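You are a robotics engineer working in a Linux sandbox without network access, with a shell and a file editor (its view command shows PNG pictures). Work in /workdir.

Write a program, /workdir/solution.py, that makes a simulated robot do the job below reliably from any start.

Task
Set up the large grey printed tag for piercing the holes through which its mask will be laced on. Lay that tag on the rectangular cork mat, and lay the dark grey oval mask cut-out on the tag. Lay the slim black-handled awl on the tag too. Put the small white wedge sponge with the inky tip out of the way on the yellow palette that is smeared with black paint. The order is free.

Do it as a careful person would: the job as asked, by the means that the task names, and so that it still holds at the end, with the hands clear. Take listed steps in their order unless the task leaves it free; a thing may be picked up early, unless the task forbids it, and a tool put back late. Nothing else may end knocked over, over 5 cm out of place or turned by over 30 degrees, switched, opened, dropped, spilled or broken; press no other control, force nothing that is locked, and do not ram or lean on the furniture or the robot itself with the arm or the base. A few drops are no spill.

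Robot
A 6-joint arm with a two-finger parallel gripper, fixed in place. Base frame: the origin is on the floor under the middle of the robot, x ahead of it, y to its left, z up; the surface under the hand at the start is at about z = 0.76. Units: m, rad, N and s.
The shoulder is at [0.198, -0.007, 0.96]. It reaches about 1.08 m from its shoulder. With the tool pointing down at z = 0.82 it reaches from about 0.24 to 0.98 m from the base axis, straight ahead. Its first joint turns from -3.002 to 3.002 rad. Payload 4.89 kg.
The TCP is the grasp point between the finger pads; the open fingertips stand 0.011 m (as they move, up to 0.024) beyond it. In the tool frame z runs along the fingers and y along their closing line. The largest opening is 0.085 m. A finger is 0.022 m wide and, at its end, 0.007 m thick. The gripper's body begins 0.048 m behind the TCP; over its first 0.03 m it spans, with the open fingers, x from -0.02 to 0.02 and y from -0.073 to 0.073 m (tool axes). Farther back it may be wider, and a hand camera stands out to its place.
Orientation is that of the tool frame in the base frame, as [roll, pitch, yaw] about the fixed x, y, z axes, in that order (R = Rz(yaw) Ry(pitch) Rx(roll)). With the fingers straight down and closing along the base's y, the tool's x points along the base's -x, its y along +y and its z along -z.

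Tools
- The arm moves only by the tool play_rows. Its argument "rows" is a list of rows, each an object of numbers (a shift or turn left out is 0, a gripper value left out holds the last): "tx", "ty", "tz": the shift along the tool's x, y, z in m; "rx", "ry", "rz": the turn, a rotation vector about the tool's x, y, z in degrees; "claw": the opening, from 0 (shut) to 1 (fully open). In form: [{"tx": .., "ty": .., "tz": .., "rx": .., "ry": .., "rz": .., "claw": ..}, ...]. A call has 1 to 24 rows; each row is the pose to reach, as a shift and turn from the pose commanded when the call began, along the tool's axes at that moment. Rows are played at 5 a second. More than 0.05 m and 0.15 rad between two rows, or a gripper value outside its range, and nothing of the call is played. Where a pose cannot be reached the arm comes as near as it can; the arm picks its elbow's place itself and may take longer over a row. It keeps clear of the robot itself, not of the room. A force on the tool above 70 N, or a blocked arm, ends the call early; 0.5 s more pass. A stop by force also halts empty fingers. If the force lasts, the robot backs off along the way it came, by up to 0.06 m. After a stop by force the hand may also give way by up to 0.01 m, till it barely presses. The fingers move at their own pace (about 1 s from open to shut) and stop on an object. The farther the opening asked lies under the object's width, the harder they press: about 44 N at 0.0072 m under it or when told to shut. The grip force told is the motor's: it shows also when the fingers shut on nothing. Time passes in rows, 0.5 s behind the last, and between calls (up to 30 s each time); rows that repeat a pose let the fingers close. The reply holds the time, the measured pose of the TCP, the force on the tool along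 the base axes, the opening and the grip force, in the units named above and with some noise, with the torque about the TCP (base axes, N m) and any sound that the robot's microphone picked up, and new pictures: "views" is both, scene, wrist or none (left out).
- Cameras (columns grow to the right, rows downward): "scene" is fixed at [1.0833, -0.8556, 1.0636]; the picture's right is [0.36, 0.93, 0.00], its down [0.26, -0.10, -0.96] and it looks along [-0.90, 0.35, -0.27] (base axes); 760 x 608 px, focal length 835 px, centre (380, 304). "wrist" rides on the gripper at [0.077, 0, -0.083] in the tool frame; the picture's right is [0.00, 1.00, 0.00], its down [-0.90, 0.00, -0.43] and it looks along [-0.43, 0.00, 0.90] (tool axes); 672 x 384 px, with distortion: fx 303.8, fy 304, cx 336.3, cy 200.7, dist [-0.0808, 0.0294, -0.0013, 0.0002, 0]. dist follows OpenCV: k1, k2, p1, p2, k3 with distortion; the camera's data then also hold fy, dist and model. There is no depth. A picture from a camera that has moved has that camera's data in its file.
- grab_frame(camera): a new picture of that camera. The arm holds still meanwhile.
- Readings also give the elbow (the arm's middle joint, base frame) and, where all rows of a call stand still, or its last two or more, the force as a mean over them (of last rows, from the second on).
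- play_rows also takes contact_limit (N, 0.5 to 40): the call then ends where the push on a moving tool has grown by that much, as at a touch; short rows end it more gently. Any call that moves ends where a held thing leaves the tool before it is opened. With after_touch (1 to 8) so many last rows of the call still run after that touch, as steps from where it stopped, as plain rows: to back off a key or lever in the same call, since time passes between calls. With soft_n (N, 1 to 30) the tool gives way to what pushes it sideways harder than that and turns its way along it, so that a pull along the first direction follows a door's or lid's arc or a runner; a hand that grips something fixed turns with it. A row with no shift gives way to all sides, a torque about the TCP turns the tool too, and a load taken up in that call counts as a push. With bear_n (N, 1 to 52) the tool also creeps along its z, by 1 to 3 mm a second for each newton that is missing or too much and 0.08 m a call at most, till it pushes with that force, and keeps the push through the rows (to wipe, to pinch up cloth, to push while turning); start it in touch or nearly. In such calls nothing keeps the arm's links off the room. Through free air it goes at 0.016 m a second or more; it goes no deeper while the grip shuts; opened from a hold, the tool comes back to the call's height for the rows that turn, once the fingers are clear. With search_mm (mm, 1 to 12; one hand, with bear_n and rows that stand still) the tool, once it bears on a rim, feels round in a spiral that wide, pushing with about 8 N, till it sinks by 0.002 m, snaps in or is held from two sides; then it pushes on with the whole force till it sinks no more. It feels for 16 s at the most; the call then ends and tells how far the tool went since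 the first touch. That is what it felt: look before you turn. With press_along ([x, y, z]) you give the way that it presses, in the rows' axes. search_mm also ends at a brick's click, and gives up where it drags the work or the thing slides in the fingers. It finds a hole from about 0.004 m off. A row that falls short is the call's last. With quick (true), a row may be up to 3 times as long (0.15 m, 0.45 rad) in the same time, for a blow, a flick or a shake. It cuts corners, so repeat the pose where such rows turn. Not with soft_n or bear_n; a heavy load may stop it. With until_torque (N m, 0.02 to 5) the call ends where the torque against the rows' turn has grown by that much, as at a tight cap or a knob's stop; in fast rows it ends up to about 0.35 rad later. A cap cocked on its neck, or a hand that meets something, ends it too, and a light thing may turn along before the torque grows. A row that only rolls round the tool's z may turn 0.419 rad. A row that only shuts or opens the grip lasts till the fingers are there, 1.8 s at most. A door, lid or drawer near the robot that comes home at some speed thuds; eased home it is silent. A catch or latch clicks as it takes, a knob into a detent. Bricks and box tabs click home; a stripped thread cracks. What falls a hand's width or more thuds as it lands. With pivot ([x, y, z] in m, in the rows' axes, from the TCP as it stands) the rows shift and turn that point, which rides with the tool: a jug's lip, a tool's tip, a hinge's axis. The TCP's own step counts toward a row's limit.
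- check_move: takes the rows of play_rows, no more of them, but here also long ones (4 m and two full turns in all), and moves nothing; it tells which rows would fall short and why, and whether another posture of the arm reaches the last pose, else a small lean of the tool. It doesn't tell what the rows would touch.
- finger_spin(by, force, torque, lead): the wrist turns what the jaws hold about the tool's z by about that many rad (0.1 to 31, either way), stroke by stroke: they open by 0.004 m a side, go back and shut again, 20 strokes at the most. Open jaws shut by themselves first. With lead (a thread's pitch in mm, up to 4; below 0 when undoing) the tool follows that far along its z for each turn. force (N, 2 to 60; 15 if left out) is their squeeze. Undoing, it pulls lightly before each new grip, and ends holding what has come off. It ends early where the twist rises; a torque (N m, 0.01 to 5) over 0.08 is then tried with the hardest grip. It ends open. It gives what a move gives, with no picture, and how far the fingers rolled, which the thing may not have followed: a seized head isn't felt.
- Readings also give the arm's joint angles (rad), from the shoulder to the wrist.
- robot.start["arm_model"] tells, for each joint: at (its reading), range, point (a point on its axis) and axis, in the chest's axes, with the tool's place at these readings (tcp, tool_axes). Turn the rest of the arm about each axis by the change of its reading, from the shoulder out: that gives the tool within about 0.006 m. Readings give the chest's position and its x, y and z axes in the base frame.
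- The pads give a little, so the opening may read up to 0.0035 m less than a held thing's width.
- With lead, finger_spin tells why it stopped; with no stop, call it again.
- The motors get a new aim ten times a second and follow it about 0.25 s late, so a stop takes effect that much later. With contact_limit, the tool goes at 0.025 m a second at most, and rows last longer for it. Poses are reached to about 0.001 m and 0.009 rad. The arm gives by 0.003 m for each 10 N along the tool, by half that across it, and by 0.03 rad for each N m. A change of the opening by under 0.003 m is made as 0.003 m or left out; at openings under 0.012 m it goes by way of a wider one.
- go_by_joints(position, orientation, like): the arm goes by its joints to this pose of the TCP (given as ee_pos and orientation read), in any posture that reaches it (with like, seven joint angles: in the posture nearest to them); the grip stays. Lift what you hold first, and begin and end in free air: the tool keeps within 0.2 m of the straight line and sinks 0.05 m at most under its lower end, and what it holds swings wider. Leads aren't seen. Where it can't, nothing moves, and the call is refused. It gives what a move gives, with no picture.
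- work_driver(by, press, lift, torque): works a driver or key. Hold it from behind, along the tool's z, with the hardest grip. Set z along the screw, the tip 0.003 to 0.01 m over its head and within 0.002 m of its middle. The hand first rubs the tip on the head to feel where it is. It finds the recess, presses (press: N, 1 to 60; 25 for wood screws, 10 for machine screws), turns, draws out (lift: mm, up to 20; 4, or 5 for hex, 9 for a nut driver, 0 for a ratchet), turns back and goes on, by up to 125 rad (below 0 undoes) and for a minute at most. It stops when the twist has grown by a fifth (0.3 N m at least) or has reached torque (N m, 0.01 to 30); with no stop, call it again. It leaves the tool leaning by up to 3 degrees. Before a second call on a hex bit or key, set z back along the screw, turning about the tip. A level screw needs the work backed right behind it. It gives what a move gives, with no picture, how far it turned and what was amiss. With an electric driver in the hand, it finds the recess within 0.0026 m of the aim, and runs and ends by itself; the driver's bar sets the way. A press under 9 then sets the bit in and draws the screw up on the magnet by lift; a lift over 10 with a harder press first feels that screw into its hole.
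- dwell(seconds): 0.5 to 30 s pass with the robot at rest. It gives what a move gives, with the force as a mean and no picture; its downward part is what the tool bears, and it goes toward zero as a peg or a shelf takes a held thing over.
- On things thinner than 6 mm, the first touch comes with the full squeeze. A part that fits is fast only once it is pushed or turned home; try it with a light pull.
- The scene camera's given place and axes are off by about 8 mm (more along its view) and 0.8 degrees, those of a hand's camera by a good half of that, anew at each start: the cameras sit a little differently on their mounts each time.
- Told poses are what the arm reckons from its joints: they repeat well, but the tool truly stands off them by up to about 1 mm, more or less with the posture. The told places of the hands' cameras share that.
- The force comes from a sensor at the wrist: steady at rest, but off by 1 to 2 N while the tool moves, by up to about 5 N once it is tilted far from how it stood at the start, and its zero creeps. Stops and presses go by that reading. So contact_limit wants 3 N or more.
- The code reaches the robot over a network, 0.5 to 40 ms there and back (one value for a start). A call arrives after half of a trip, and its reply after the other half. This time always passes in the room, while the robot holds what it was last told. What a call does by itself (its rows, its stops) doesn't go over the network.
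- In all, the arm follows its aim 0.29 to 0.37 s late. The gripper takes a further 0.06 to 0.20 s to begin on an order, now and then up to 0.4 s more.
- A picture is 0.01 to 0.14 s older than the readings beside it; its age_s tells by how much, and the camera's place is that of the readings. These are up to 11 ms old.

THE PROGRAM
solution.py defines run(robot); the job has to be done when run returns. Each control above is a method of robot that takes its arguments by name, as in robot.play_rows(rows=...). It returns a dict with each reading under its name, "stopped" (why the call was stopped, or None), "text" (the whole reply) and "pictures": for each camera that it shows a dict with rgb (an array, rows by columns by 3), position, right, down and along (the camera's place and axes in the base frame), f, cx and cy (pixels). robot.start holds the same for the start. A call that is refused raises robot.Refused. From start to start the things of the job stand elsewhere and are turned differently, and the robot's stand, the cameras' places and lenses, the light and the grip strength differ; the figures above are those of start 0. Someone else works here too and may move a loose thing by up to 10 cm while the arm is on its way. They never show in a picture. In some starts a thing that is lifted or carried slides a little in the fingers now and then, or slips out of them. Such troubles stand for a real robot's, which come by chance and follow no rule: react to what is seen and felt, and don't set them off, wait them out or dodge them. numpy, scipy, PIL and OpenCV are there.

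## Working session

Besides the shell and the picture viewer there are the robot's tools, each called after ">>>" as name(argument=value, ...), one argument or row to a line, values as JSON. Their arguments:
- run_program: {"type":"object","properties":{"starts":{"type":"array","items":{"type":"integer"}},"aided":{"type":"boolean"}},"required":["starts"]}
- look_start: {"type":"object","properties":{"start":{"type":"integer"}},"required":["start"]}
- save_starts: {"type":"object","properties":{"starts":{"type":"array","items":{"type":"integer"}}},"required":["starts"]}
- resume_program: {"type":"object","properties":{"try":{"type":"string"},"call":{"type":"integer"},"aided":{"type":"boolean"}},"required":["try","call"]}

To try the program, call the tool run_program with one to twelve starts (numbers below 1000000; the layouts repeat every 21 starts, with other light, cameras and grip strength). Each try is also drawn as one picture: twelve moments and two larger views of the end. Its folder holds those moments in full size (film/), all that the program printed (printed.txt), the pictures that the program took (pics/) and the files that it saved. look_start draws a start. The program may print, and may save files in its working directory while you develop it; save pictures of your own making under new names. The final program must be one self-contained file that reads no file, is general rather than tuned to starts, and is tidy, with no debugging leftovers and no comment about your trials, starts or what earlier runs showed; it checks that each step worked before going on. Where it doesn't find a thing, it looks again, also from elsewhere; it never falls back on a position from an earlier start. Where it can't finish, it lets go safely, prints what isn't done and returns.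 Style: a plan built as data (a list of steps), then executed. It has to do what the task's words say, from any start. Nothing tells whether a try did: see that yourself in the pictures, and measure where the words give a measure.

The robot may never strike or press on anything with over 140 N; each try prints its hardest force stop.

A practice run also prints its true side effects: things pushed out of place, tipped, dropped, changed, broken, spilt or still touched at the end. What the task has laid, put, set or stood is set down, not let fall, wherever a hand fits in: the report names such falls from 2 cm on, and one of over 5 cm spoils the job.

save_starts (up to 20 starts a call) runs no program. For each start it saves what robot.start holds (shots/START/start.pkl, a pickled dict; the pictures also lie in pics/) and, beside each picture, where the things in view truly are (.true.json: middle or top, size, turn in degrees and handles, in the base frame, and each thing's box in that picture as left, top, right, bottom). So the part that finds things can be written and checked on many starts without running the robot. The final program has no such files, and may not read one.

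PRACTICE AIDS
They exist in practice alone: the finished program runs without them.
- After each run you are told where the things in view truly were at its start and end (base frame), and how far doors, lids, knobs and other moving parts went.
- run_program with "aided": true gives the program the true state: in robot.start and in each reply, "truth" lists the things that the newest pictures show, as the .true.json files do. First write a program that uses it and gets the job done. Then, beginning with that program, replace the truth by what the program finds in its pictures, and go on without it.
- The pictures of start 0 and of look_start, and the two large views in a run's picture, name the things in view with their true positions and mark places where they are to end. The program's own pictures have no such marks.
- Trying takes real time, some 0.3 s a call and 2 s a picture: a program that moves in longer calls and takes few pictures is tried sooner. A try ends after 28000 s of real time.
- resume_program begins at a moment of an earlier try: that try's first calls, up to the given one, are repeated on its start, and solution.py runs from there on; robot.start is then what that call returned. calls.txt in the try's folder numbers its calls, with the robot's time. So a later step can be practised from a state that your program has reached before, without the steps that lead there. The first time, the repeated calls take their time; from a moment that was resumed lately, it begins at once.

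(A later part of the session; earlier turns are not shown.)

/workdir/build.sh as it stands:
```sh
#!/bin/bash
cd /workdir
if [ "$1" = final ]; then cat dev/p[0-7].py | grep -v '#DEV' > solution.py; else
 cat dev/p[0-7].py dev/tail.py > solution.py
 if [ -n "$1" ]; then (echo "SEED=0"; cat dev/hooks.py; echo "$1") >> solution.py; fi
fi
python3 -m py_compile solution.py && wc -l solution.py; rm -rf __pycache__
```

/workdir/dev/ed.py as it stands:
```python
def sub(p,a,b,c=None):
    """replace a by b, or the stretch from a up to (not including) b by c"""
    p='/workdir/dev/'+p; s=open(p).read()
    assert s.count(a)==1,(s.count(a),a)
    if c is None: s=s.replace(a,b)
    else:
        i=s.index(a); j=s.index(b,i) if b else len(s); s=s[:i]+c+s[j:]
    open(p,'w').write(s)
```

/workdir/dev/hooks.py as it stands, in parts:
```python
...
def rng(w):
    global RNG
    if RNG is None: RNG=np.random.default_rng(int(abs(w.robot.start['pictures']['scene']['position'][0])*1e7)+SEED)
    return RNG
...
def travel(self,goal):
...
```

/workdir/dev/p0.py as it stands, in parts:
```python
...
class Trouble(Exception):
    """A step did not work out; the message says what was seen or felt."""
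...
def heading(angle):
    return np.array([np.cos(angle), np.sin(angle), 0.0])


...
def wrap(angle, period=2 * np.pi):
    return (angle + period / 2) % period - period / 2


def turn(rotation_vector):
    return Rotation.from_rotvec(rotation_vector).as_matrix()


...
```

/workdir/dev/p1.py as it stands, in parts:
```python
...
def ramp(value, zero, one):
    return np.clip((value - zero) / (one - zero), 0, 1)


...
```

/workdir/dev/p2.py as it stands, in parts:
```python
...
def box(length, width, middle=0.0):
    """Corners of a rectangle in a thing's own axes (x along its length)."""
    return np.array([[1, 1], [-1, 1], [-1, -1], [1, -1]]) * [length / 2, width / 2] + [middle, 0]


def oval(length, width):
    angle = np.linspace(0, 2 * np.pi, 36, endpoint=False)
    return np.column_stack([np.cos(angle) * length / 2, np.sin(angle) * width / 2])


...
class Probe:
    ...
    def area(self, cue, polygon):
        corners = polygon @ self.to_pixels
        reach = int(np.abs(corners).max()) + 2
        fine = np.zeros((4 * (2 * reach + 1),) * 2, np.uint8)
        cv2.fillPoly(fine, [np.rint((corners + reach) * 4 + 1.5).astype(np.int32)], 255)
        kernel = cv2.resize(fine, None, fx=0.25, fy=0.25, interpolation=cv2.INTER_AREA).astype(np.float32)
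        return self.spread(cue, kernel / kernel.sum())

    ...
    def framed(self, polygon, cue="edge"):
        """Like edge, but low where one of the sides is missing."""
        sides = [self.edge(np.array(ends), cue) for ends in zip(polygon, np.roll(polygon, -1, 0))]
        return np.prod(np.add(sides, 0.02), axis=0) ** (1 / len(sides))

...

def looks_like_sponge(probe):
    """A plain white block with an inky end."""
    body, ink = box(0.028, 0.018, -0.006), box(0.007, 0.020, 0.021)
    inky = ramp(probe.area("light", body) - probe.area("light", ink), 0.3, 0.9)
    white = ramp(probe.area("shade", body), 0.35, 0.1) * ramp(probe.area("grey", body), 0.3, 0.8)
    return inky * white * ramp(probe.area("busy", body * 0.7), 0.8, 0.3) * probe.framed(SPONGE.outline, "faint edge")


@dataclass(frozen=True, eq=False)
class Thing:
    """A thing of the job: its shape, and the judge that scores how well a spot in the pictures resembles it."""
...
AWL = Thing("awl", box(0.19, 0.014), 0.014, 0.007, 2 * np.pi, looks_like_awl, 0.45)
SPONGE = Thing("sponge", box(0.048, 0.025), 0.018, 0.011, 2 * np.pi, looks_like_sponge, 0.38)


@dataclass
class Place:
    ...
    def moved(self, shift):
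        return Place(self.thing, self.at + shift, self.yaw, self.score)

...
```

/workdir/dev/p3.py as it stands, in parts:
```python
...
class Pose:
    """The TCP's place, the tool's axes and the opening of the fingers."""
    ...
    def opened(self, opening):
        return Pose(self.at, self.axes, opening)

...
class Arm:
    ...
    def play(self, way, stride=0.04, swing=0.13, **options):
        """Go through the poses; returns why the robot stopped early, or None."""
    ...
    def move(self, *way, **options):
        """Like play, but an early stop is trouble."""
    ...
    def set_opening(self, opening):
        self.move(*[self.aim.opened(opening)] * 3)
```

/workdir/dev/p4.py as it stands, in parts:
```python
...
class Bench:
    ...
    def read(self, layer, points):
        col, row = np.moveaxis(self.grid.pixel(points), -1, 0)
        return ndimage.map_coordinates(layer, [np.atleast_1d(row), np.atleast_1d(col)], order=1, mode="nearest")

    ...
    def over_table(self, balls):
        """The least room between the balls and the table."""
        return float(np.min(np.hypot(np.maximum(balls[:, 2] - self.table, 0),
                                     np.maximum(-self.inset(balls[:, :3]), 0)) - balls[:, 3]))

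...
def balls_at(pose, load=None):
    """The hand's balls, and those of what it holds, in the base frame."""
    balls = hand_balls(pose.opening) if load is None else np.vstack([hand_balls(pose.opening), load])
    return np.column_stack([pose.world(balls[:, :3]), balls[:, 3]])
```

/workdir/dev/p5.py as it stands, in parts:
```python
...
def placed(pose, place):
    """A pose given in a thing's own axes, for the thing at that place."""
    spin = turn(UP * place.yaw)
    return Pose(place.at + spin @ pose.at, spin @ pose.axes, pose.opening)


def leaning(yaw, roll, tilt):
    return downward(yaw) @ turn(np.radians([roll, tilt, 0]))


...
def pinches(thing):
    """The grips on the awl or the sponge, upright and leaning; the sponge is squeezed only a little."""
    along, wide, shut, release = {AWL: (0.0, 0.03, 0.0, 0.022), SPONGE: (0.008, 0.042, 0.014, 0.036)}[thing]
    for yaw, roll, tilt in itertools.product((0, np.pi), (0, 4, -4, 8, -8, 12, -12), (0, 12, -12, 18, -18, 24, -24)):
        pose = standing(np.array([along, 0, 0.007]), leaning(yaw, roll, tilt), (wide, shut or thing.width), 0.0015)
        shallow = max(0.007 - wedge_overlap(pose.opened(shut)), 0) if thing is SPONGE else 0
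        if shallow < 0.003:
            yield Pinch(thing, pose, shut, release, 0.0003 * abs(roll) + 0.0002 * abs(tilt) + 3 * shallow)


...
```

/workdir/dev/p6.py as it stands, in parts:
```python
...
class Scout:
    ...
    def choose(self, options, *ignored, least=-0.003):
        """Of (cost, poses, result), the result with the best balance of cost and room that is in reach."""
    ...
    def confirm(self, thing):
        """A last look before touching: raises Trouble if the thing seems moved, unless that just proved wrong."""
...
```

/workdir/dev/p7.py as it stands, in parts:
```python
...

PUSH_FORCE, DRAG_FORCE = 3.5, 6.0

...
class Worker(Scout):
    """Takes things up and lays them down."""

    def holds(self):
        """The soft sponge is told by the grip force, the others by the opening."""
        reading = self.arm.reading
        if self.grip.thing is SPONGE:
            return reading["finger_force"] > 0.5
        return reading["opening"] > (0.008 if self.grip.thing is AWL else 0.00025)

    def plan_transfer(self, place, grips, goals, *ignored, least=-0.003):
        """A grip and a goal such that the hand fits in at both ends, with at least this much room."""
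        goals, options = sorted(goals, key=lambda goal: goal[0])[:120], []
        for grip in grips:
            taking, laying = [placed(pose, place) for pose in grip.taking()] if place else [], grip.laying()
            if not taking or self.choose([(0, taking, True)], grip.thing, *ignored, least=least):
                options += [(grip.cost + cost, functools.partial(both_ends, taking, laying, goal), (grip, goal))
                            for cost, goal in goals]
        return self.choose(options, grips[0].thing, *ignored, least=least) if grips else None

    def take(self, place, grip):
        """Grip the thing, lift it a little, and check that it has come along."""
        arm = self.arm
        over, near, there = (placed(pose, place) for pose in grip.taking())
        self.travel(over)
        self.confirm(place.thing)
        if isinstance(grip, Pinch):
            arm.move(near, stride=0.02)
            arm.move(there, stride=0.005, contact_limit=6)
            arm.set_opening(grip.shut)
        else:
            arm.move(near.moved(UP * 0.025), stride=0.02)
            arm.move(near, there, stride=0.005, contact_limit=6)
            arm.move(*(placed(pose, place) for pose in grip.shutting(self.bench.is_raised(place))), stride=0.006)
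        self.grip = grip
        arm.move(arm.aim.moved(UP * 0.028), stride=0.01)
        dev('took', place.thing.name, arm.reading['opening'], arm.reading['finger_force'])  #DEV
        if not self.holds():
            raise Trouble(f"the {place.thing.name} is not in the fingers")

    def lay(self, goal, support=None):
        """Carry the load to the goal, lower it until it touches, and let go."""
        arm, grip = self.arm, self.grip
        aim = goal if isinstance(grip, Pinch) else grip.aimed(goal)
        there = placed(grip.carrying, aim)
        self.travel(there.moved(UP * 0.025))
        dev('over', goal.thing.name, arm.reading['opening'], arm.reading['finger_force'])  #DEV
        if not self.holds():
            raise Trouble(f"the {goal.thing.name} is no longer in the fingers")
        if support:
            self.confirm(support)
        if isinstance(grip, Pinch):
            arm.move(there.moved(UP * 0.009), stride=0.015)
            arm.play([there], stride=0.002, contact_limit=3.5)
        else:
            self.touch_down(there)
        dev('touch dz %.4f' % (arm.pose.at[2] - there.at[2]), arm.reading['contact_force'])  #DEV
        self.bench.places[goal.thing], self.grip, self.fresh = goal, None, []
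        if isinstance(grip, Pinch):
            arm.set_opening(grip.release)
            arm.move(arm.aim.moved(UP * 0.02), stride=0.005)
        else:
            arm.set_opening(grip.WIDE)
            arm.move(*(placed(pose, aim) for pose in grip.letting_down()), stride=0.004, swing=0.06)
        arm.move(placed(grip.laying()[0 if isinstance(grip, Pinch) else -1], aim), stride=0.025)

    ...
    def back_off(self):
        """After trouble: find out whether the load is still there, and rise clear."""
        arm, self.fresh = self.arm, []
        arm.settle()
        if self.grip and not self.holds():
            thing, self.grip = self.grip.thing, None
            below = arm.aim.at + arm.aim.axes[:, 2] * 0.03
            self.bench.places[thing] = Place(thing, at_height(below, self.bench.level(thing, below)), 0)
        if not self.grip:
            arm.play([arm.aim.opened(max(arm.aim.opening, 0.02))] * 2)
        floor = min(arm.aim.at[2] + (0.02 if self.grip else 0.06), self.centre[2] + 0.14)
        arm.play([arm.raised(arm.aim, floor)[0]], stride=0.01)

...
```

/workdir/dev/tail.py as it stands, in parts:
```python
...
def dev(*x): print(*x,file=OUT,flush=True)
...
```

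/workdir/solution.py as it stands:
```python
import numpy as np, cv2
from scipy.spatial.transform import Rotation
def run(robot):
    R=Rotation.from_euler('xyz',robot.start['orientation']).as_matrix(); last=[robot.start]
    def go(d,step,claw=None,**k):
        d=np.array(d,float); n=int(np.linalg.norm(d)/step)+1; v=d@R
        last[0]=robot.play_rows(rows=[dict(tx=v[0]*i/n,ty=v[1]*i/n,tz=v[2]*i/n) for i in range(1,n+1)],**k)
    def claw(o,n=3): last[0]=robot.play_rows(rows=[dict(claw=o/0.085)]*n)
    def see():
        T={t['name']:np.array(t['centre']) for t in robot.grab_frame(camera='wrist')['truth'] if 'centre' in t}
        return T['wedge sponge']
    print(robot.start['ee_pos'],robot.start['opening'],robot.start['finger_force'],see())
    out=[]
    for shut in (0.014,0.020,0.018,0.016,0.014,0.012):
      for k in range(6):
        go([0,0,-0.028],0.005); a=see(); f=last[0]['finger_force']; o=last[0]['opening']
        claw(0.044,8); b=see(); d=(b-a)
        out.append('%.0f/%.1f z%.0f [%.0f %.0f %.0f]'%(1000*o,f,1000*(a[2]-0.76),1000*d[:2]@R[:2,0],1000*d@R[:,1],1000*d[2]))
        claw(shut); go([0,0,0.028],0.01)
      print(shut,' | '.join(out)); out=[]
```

```bash
cd /workdir; cat > /tmp/e.py <<'E'
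exec(open('/workdir/dev/ed.py').read())
sub('p5.py','SPONGE: (0.008, 0.042, 0.014, 0.036)','SPONGE: (0.006, 0.042, 0.0195, 0.038)')
sub('p5.py','"""The grips on the awl or the sponge, upright and leaning; the sponge is squeezed only a little."""','"""The grips on the awl or the sponge, upright and leaning.  A sponge that is squeezed hard clings to a pad."""')
sub('p7.py','    def holds(self):','    def plan_transfer','''    def feel_load(self):
        """Whether the load is in the fingers.  The soft sponge is squeezed a little more until it is felt."""
        arm, grip = self.arm, self.grip
        if grip.thing is not SPONGE:
            return arm.reading["opening"] > (0.008 if grip.thing is AWL else 0.00025)
        while arm.reading["finger_force"] < FELT_FORCE and grip.shut > 0.01:
            grip.shut -= 0.0035
            arm.play([arm.aim.opened(grip.shut)] * 3)
        return arm.reading["finger_force"] >= FELT_FORCE

''')
sub('p7.py','PUSH_FORCE, DRAG_FORCE = 3.5, 6.0','PUSH_FORCE, DRAG_FORCE, FELT_FORCE = 3.5, 6.0, 0.45')
sub('p7.py','''        self.grip = grip
        arm.move(arm.aim.moved(UP * 0.028), stride=0.01)
''','''        self.grip = grip
        if self.feel_load():
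            arm.move(arm.aim.moved(UP * 0.028), stride=0.01)
''')
sub('p7.py','''        if not self.holds():
            raise Trouble(f"the {place.thing.name} is not''','''        if not self.feel_load():
            raise Trouble(f"the {place.thing.name} is not''')
sub('p7.py','''        there = placed(grip.carrying, aim)
        self.travel(there.moved(UP * 0.025))
''','''        self.travel(placed(grip.carrying, aim).moved(UP * 0.025))
''')
sub('p7.py','''        if not self.holds():
            raise Trouble(f"the {goal.thing.name} is no longer in the fingers")
        if support:
            self.confirm(support)
''','''        if not self.feel_load():
            raise Trouble(f"the {goal.thing.name} is no longer in the fingers")
        if support:
            self.confirm(support)
        there = placed(grip.carrying, aim)
''')
sub('p7.py','if self.grip and not self.holds():','if self.grip and not self.feel_load():')
sub('p7.py','arm.play([arm.aim.opened(max(arm.aim.opening, 0.02))] * 2)','arm.play([arm.aim.opened(max(arm.aim.opening, 0.03))] * 2)')
sub('p2.py','''def looks_like_sponge(probe):''','''@dataclass(frozen=True, eq=False)''','''def looks_inky(probe, outline, body, ink):
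    """Plain white in the body, with an inky end."""
    inky = ramp(probe.area("light", body) - probe.area("light", ink), 0.3, 0.9)
    white = ramp(probe.area("shade", body), 0.35, 0.1) * ramp(probe.area("grey", body), 0.3, 0.8)
    return inky * white * ramp(probe.area("busy", body * 0.7), 0.8, 0.3) * probe.framed(outline, "faint edge")


def looks_like_sponge(probe):
    return looks_inky(probe, SPONGE.outline, box(0.028, 0.018, -0.006), box(0.007, 0.020, 0.021))


def looks_like_toppled_sponge(probe):
    return looks_inky(probe, TOPPLED_SPONGE.outline, taper(-0.008, 0.009, 0.002, 0.007), box(0.006, 0.013, 0.021))


''')
sub('p2.py','''def oval(length''','''def taper(back, front, back_width, front_width):
    return np.array([[front, front_width / 2], [back, back_width / 2], [back, -back_width / 2], [front, -front_width / 2]])


def oval(length''')
sub('p2.py','''looks_like_sponge, 0.38)
''','''looks_like_sponge, 0.38)
TOPPLED_SPONGE = Thing("sponge", np.array([[0.024, 0.009], [-0.026, 0], [0.024, -0.009]]), 0.025, 0.025, 2 * np.pi,
                       looks_like_toppled_sponge, 0.38)
''')
E
python3 /tmp/e.py; grep -n "holds()" dev/*.py | grep -v bak; cat >> dev/hooks.py <<'E'

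TOPPLE=0
_take=Worker.take
def take(self,place,grip):
    global TOPPLE
    _take(self,place,grip)
    if place.thing is SPONGE and TOPPLE:
        TOPPLE-=1; arm=self.arm; r=rng(self)
        o=arm.aim.moved(np.array([0.09,0.09,0.035])); arm.move(o)
        for yaw in r.permutation(np.arange(0,360,20)):
            s=r.choice([-1,1]); ax=turn(UP*np.radians(yaw))@turn(heading(place.yaw)*s*np.radians(62))@o.axes
            at=np.array([o.at[0]+r.uniform(-.02,.08),o.at[1]+r.uniform(-.02,.06),self.bench.table+0.045]); p=Pose(at,ax,o.opening)
            if self.choose([(0,[p,p.opened(0.045),p.moved(UP*0.06)],True)],SPONGE,least=0.005) and self.bench.over_table(balls_at(p.opened(0.045)))>0.003 and abs(wrap(np.radians(yaw)))<1.8: break
        dev('TEST topple',yaw,s); arm.move(o.moved(UP*0.05),p.moved(UP*0.06),p); arm.set_opening(0.045); arm.move(arm.aim.moved(-ax[:,2]*0.04)); arm.set_opening(0.0195)
        raise Trouble('test: toppled')
Worker.take=take
E
./build.sh "TOPPLE=1; PLAN[:]=PLAN[3:]
_chart=Scout.chart
def chart(self,views):
    if self.bench.places: _chart(self,views); raise SystemError('enough')
    _chart(self,views)
Scout.chart=chart"
```

```text
1785 solution.py
```

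>>> run_program(
  starts=[171,172,173,174],
  aided=true,
)

```text
start 171: the program ran to its end; ended at 179 s after 83 calls; force stops 0; side effects: none; picture: runs/046_start171/film.png
truly, at the start (base frame, m): printed tag middle [0.42, -0.517, 0.761], turned -137.0 degrees; cork piercing mat top [0.665, -0.615, 0.768], turned -135.0 degrees; mask cut-out middle [0.424, -0.665, 0.804], turned -135.0 degrees; awl middle [0.161, -0.486, 0.767], turned 72.0 degrees; wedge sponge middle [0.23, -0.588, 0.767]; paint palette middle [0.3, -0.761, 0.765], turned -135.0 degrees; ink roller middle [0.041, -0.647, 0.77], turned -135.0 degrees; rubber roller middle [0.073, -0.679, 0.777], turned to -0.0 degrees (shut 0.0, open 360.0); computer mouse middle [0.106, -0.76, 0.773], turned -135.0 degrees; coffee mug middle [0.223, -0.712, 0.81], turned -127.0 degrees; plastic cup middle [0.183, -0.821, 0.797], turned -135.0 degrees; plastic spatula middle [0.238, -0.765, 0.764], turned -135.0 degrees; marker pen middle [-0.03, -0.903, 0.769], turned 35.0 degrees; rinse jar middle [0.245, -0.859, 0.813], turned -135.0 degrees; cup of creamer middle [0.099, -0.933, 0.788], turned -135.0 degrees; short eyelash yarn middle [0.327, -0.628, 0.761]
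truly, at the end (base frame, m): printed tag middle [0.42, -0.517, 0.761], turned -137.0 degrees; cork piercing mat top [0.665, -0.615, 0.768], turned -135.0 degrees; mask cut-out middle [0.424, -0.665, 0.804], turned -135.0 degrees; awl middle [0.161, -0.486, 0.767], turned 72.0 degrees; wedge sponge middle [0.308, -0.751, 0.775]; paint palette middle [0.3, -0.761, 0.765], turned -135.0 degrees; coffee mug middle [0.223, -0.712, 0.81], turned -127.0 degrees; rinse jar middle [0.245, -0.859, 0.813], turned -135.0 degrees; plastic cup middle [0.183, -0.821, 0.797], turned -135.0 degrees; plastic spatula middle [0.238, -0.765, 0.764], turned -135.0 degrees; plastic card middle [0.292, -0.788, 0.767], turned -135.0 degrees; long eyelash yarn middle [0.338, -0.733, 0.761]; cord offcut middle [0.339, -0.701, 0.761]; computer mouse middle [0.106, -0.76, 0.773], turned -135.0 degrees; short eyelash yarn middle [0.327, -0.628, 0.761]; rubber roller middle [0.073, -0.679, 0.777], turned to -0.0 degrees (shut 0.0, open 360.0)
truly, parts that move: rubber roller turns from 0 (shut) to 360 (open) degrees: -0 at the start, -0 to -0 on the way, -0 at the end; punch pin slides from 0 (shut) to 6 (open) mm: -0 at the start, -0 to -0 on the way, -0 at the end; binder clip handle turns from 0 (shut) to 32 (open) degrees: -0 at the start, -0 to -0 on the way, -0 at the end; punch lever turns from 0 (shut) to 24 (open) degrees: -0 at the start, -0 to -0 on the way, -0 at the end

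start 172: the program ran to its end; ended at 187 s after 84 calls; force stops 0; side effects: none; picture: runs/046_start172/film.png
truly, at the start (base frame, m): printed tag middle [0.42, -0.517, 0.761], turned -137.0 degrees; cork piercing mat top [0.665, -0.615, 0.768], turned -135.0 degrees; mask cut-out middle [0.424, -0.665, 0.804], turned -135.0 degrees; awl middle [0.151, -0.5, 0.767], turned -118.0 degrees; wedge sponge middle [0.23, -0.588, 0.767]; paint palette middle [0.3, -0.761, 0.765], turned -135.0 degrees; painted sheet middle [0.537, -0.284, 0.76], its own corners [[0.517, -0.165, 0.76], [0.418, -0.264, 0.76], [0.558, -0.404, 0.761], [0.657, -0.305, 0.76]], 100% lying open; leaf stencil middle [0.52, -0.366, 0.761], its own corners [[0.53, -0.233, 0.761], [0.413, -0.285, 0.761], [0.509, -0.499, 0.76], [0.626, -0.447, 0.761]], 100% lying open; small glue bottle middle [0.639, -0.368, 0.768], turned -66.0 degrees; lid middle [0.648, -0.454, 0.818], turned 15.0 degrees; brick stencil middle [0.598, -0.444, 0.76], its own corners [[0.597, -0.37, 0.76], [0.546, -0.391, 0.76], [0.598, -0.519, 0.76], [0.649, -0.498, 0.76]], 100% lying open; shallow paint pot middle [0.645, -0.405, 0.768], turned -135.0 degrees; medium jar middle [0.648, -0.454, 0.79], turned 15.0 degrees; gel plate middle [0.735, -0.212, 0.766], turned -135.0 degrees
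truly, at the end (base frame, m): printed tag middle [0.42, -0.517, 0.761], turned -137.0 degrees; cork piercing mat top [0.665, -0.615, 0.768], turned -135.0 degrees; mask cut-out middle [0.424, -0.665, 0.804], turned -135.0 degrees; awl middle [0.151, -0.5, 0.767], turned -118.0 degrees; wedge sponge middle [0.307, -0.752, 0.775]; paint palette middle [0.3, -0.761, 0.765], turned -135.0 degrees; coffee mug middle [0.222, -0.712, 0.81], turned -127.0 degrees; plastic spatula middle [0.238, -0.765, 0.764], turned -135.0 degrees; plastic cup middle [0.183, -0.821, 0.797], turned -135.0 degrees; plastic card middle [0.292, -0.788, 0.767], turned -135.0 degrees; cord offcut middle [0.339, -0.701, 0.761]; long eyelash yarn middle [0.338, -0.733, 0.761]; short eyelash yarn middle [0.327, -0.628, 0.761]; computer mouse middle [0.106, -0.76, 0.773], turned -135.0 degrees; rinse jar middle [0.245, -0.859, 0.813], turned -135.0 degrees; rubber roller middle [0.073, -0.679, 0.777], turned to -0.0 degrees (shut 0.0, open 360.0)
truly, parts that move: rubber roller turns from 0 (shut) to 360 (open) degrees: -0 at the start, -0 to -0 on the way, -0 at the end; punch pin slides from 0 (shut) to 6 (open) mm: -0 at the start, -0 to -0 on the way, -0 at the end; punch lever turns from 0 (shut) to 24 (open) degrees: -0 at the start, -0 to -0 on the way, -0 at the end; binder clip handle turns from 0 (shut) to 32 (open) degrees: -0 at the start, -0 to -0 on the way, -0 at the end

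start 173: the program ran to its end; ended at 147 s after 80 calls; force stops 0; side effects: none; picture: runs/046_start173/film.png
truly, at the start (base frame, m): printed tag middle [0.42, -0.517, 0.761], turned -137.0 degrees; cork piercing mat top [0.665, -0.615, 0.768], turned -135.0 degrees; mask cut-out middle [0.424, -0.665, 0.804], turned -135.0 degrees; awl middle [0.121, -0.589, 0.767], turned -69.0 degrees; wedge sponge middle [0.23, -0.588, 0.767]; paint palette middle [0.3, -0.761, 0.765], turned -135.0 degrees; ink roller middle [0.041, -0.647, 0.77], turned -135.0 degrees; rubber roller middle [0.073, -0.679, 0.777], turned to -0.0 degrees (shut 0.0, open 360.0); computer mouse middle [0.106, -0.76, 0.773], turned -135.0 degrees; coffee mug middle [0.223, -0.712, 0.81], turned -127.0 degrees; plastic cup middle [0.183, -0.821, 0.797], turned -135.0 degrees; plastic spatula middle [0.238, -0.765, 0.764], turned -135.0 degrees; marker pen middle [-0.03, -0.903, 0.769], turned 35.0 degrees; short eyelash yarn middle [0.327, -0.628, 0.761]; cyan paint bottle middle [-0.186, -0.597, 0.567], turned 39.0 degrees; marker pen cap middle [-0.001, -0.943, 0.769], turned 35.0 degrees
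truly, at the end (base frame, m): printed tag middle [0.42, -0.517, 0.761], turned -137.0 degrees; cork piercing mat top [0.665, -0.615, 0.768], turned -135.0 degrees; mask cut-out middle [0.424, -0.665, 0.804], turned -135.0 degrees; awl middle [0.121, -0.589, 0.767], turned -69.0 degrees; wedge sponge middle [0.23, -0.588, 0.767]; paint palette middle [0.3, -0.761, 0.765], turned -135.0 degrees; lid middle [0.648, -0.454, 0.818], turned 15.0 degrees; medium jar middle [0.648, -0.454, 0.79], turned 15.0 degrees; shallow paint pot middle [0.645, -0.405, 0.768], turned -135.0 degrees; brick stencil middle [0.598, -0.444, 0.76], its own corners [[0.597, -0.37, 0.76], [0.546, -0.391, 0.76], [0.598, -0.519, 0.76], [0.649, -0.498, 0.76]], 100% lying open; small glue bottle middle [0.639, -0.368, 0.768], turned -66.0 degrees; cork piercing mat middle [0.665, -0.615, 0.764], turned -135.0 degrees; leaf stencil middle [0.52, -0.366, 0.761], its own corners [[0.53, -0.233, 0.761], [0.413, -0.285, 0.761], [0.509, -0.499, 0.76], [0.626, -0.447, 0.761]], 100% lying open; blank tag middle [0.859, -0.364, 0.761], turned -135.0 degrees; punch lever middle [0.55, -0.733, 0.826], turned to -0.0 degrees (shut 0.0, open 24.0); painted sheet middle [0.537, -0.284, 0.76], its own corners [[0.517, -0.165, 0.76], [0.418, -0.264, 0.76], [0.558, -0.404, 0.761], [0.657, -0.305, 0.76]], 100% lying open
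truly, parts that move: rubber roller turns from 0 (shut) to 360 (open) degrees: -0 at the start, -0 to -0 on the way, -0 at the end; punch lever turns from 0 (shut) to 24 (open) degrees: -0 at the start, -0 to -0 on the way, -0 at the end; punch pin slides from 0 (shut) to 6 (open) mm: -0 at the start, -0 to -0 on the way, -0 at the end
CRASH ion.py", line 1315, in locate
    self.chart(self.survey())
    ~~~~~~~~~~^^^^^^^^^^^^^^^
  File "solution.py", line 1783, in chart
    if self.bench.places: _chart(self,views); raise SystemError('enough')
                                              ^^^^^^^^^^^^^^^^^^^^^^^^^^^
SystemError: enough

start 174: the program ran to its end; ended at 182 s after 82 calls; force stops 0; side effects: none; picture: runs/046_start174/film.png
truly, at the start (base frame, m): printed tag middle [0.455, -0.482, 0.761], turned -137.0 degrees; cork piercing mat top [0.7, -0.58, 0.768], turned -135.0 degrees; mask cut-out middle [0.46, -0.629, 0.804], turned -135.0 degrees; awl middle [0.196, -0.468, 0.767], turned 33.0 degrees; wedge sponge middle [0.265, -0.553, 0.767]; paint palette middle [0.336, -0.726, 0.765], turned -135.0 degrees; painted sheet middle [0.573, -0.249, 0.76], its own corners [[0.552, -0.129, 0.76], [0.453, -0.228, 0.76], [0.593, -0.368, 0.761], [0.692, -0.269, 0.76]], 100% lying open; leaf stencil middle [0.555, -0.331, 0.761], its own corners [[0.565, -0.197, 0.761], [0.448, -0.25, 0.761], [0.545, -0.464, 0.76], [0.661, -0.412, 0.761]], 100% lying open; elastic offcut middle [0.642, -0.332, 0.761]; small glue bottle middle [0.674, -0.332, 0.768], turned -66.0 degrees; lid middle [0.683, -0.419, 0.818], turned 15.0 degrees; shallow paint pot middle [0.68, -0.37, 0.768], turned -135.0 degrees; brick stencil middle [0.633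, -0.409, 0.76], its own corners [[0.633, -0.335, 0.76], [0.582, -0.355, 0.76], [0.633, -0.483, 0.76], [0.684, -0.463, 0.76]], 100% lying open; medium jar middle [0.683, -0.419, 0.79], turned 15.0 degrees; gel plate middle [0.771, -0.177, 0.766], turned -135.0 degrees; glue stick cap middle [0.884, -0.106, 0.84], turned -135.0 degrees
truly, at the end (base frame, m): printed tag middle [0.455, -0.482, 0.761], turned -137.0 degrees; cork piercing mat top [0.7, -0.58, 0.768], turned -135.0 degrees; mask cut-out middle [0.46, -0.629, 0.804], turned -135.0 degrees; awl middle [0.196, -0.468, 0.767], turned 33.0 degrees; wedge sponge middle [0.347, -0.724, 0.775]; paint palette middle [0.336, -0.726, 0.765], turned -135.0 degrees; coffee mug middle [0.258, -0.677, 0.81], turned -127.0 degrees; plastic spatula middle [0.274, -0.73, 0.764], turned -134.0 degrees; plastic cup middle [0.218, -0.786, 0.797], turned -135.0 degrees; plastic card middle [0.327, -0.752, 0.767], turned -135.0 degrees; cord offcut middle [0.374, -0.666, 0.761]; computer mouse middle [0.141, -0.725, 0.773], turned -135.0 degrees; long eyelash yarn middle [0.373, -0.697, 0.761]; short eyelash yarn middle [0.362, -0.593, 0.761]; rinse jar middle [0.28, -0.824, 0.813], turned -135.0 degrees; rubber roller middle [0.108, -0.644, 0.777], turned to -0.0 degrees (shut 0.0, open 360.0)
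truly, parts that move: rubber roller turns from 0 (shut) to 360 (open) degrees: -0 at the start, -0 to -0 on the way, -0 at the end; punch pin slides from 0 (shut) to 6 (open) mm: -0 at the start, -0 to -0 on the way, -0 at the end; punch lever turns from 0 (shut) to 24 (open) degrees: -0 at the start, -0 to -0 on the way, -0 at the end; binder clip handle turns from 0 (shut) to 32 (open) degrees: -0 at the start, -0 to -0 on the way, -0 at the end
```

```bash
cd /workdir; ls; ls runs | tail; cat build.sh; cat runs/046_start173/out.txt | head -80
```

```text
build.sh
dev
dev_bak_0730
pics
runs
shots
solution.py
start0
tab.py
040_start168
041_start168
042_start168
043_start168
044_start179
045_start168
046_start171
046_start172
046_start173
046_start174
#!/bin/bash
cd /workdir
if [ "$1" = final ]; then cat dev/p[0-7].py | grep -v '#DEV' > solution.py; else
 cat dev/p[0-7].py dev/tail.py > solution.py
 if [ -n "$1" ]; then (echo "SEED=0"; cat dev/hooks.py; echo "$1") >> solution.py; fi
fi
python3 -m py_compile solution.py && wc -l solution.py; rm -rf __pycache__
table 0.7602 [-0.0038  0.0004 -0.0063  0.0004  0.0057 -0.0048]
  survey mat 0.94 [ 0.6644 -0.6136  0.7602] 45 err 2mm
  survey palette 0.55 [ 0.3016 -0.7576  0.7602] 0 err 4mm
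  survey tag 0.84 [ 0.4196 -0.5164  0.7602] 133 err 1mm
  survey mask 0.80 [ 0.424  -0.6638  0.8022] -45 err 1mm
  survey awl 0.70 [ 0.1164 -0.5784  0.7602] -68 err 12mm
  survey sponge 0.24 [ 0.2576 -0.5436  0.7602] 68 err 52mm
== lay the sponge on the palette  t=66.1
  pic 18
  spot palette 0.75 [ 0.3004 -0.7596  0.7602] 2 err 1mm
  pic 19
  pic 20
  pic 21
  pic 22
  pic 23
  pic 24
  pic 25
  pic 26
  pic 27
  pic 28
  pic 29
  pic 30
  pic 31
  pic 32
  pic 33
  pic 34
  pic 35
  pic 36
  survey mat 0.94 [ 0.6644 -0.6136  0.7602] 45 err 2mm
  survey palette 0.75 [ 0.3004 -0.7596  0.7602] 2 err 1mm
  survey tag 0.84 [ 0.4196 -0.5164  0.7602] 133 err 1mm
  survey mask 0.80 [ 0.424  -0.6638  0.8022] -45 err 1mm
  survey awl 0.70 [ 0.1164 -0.5784  0.7602] -68 err 12mm
  survey sponge 0.30 [ 0.3334 -0.5134  0.7612] 134 err 128mm
Traceback (most recent call last):
  File "solution.py", line 1703, in run
    try: _run(Spy(robot))
         ~~~~^^^^^^^^^^^^
  File "solution.py", line 1664, in run
    problems[step.thing] = "its support is not in place" if problems.get(step.onto) else worker.perform(step)
                                                                                         ~~~~~~~~~~~~~~^^^^^^
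  File "solution.py", line 1608, in perform
    self.advance(step)
    ~~~~~~~~~~~~^^^^^^
  File "solution.py", line 1580, in advance
    (self.move_card if step.thing in (TAG, MASK) else self.move_thick)(step.thing, step.goals(self), step.onto)
    ~~~~~~~~~~~~~~~~~~~~~~~~~~~~~~~~~~~~~~~~~~~~~~~~~~~~~~~~~~~~~~~~~~^^^^^^^^^^^^^^^^^^^^^^^^^^^^^^^^^^^^^^^^^
  File "solution.py", line 1422, in move_thick
    place = self.locate(thing)
  File "solution.py", line 1315, in locate
    self.chart(self.survey())
    ~~~~~~~~~~^^^^^^^^^^^^^^^
  File "solution.py", line 1783, in chart
    if self.bench.places: _chart(self,views); raise SystemError('enough')
                                              ^^^^^^^^^^^^^^^^^^^^^^^^^^^
SystemError: enough
```

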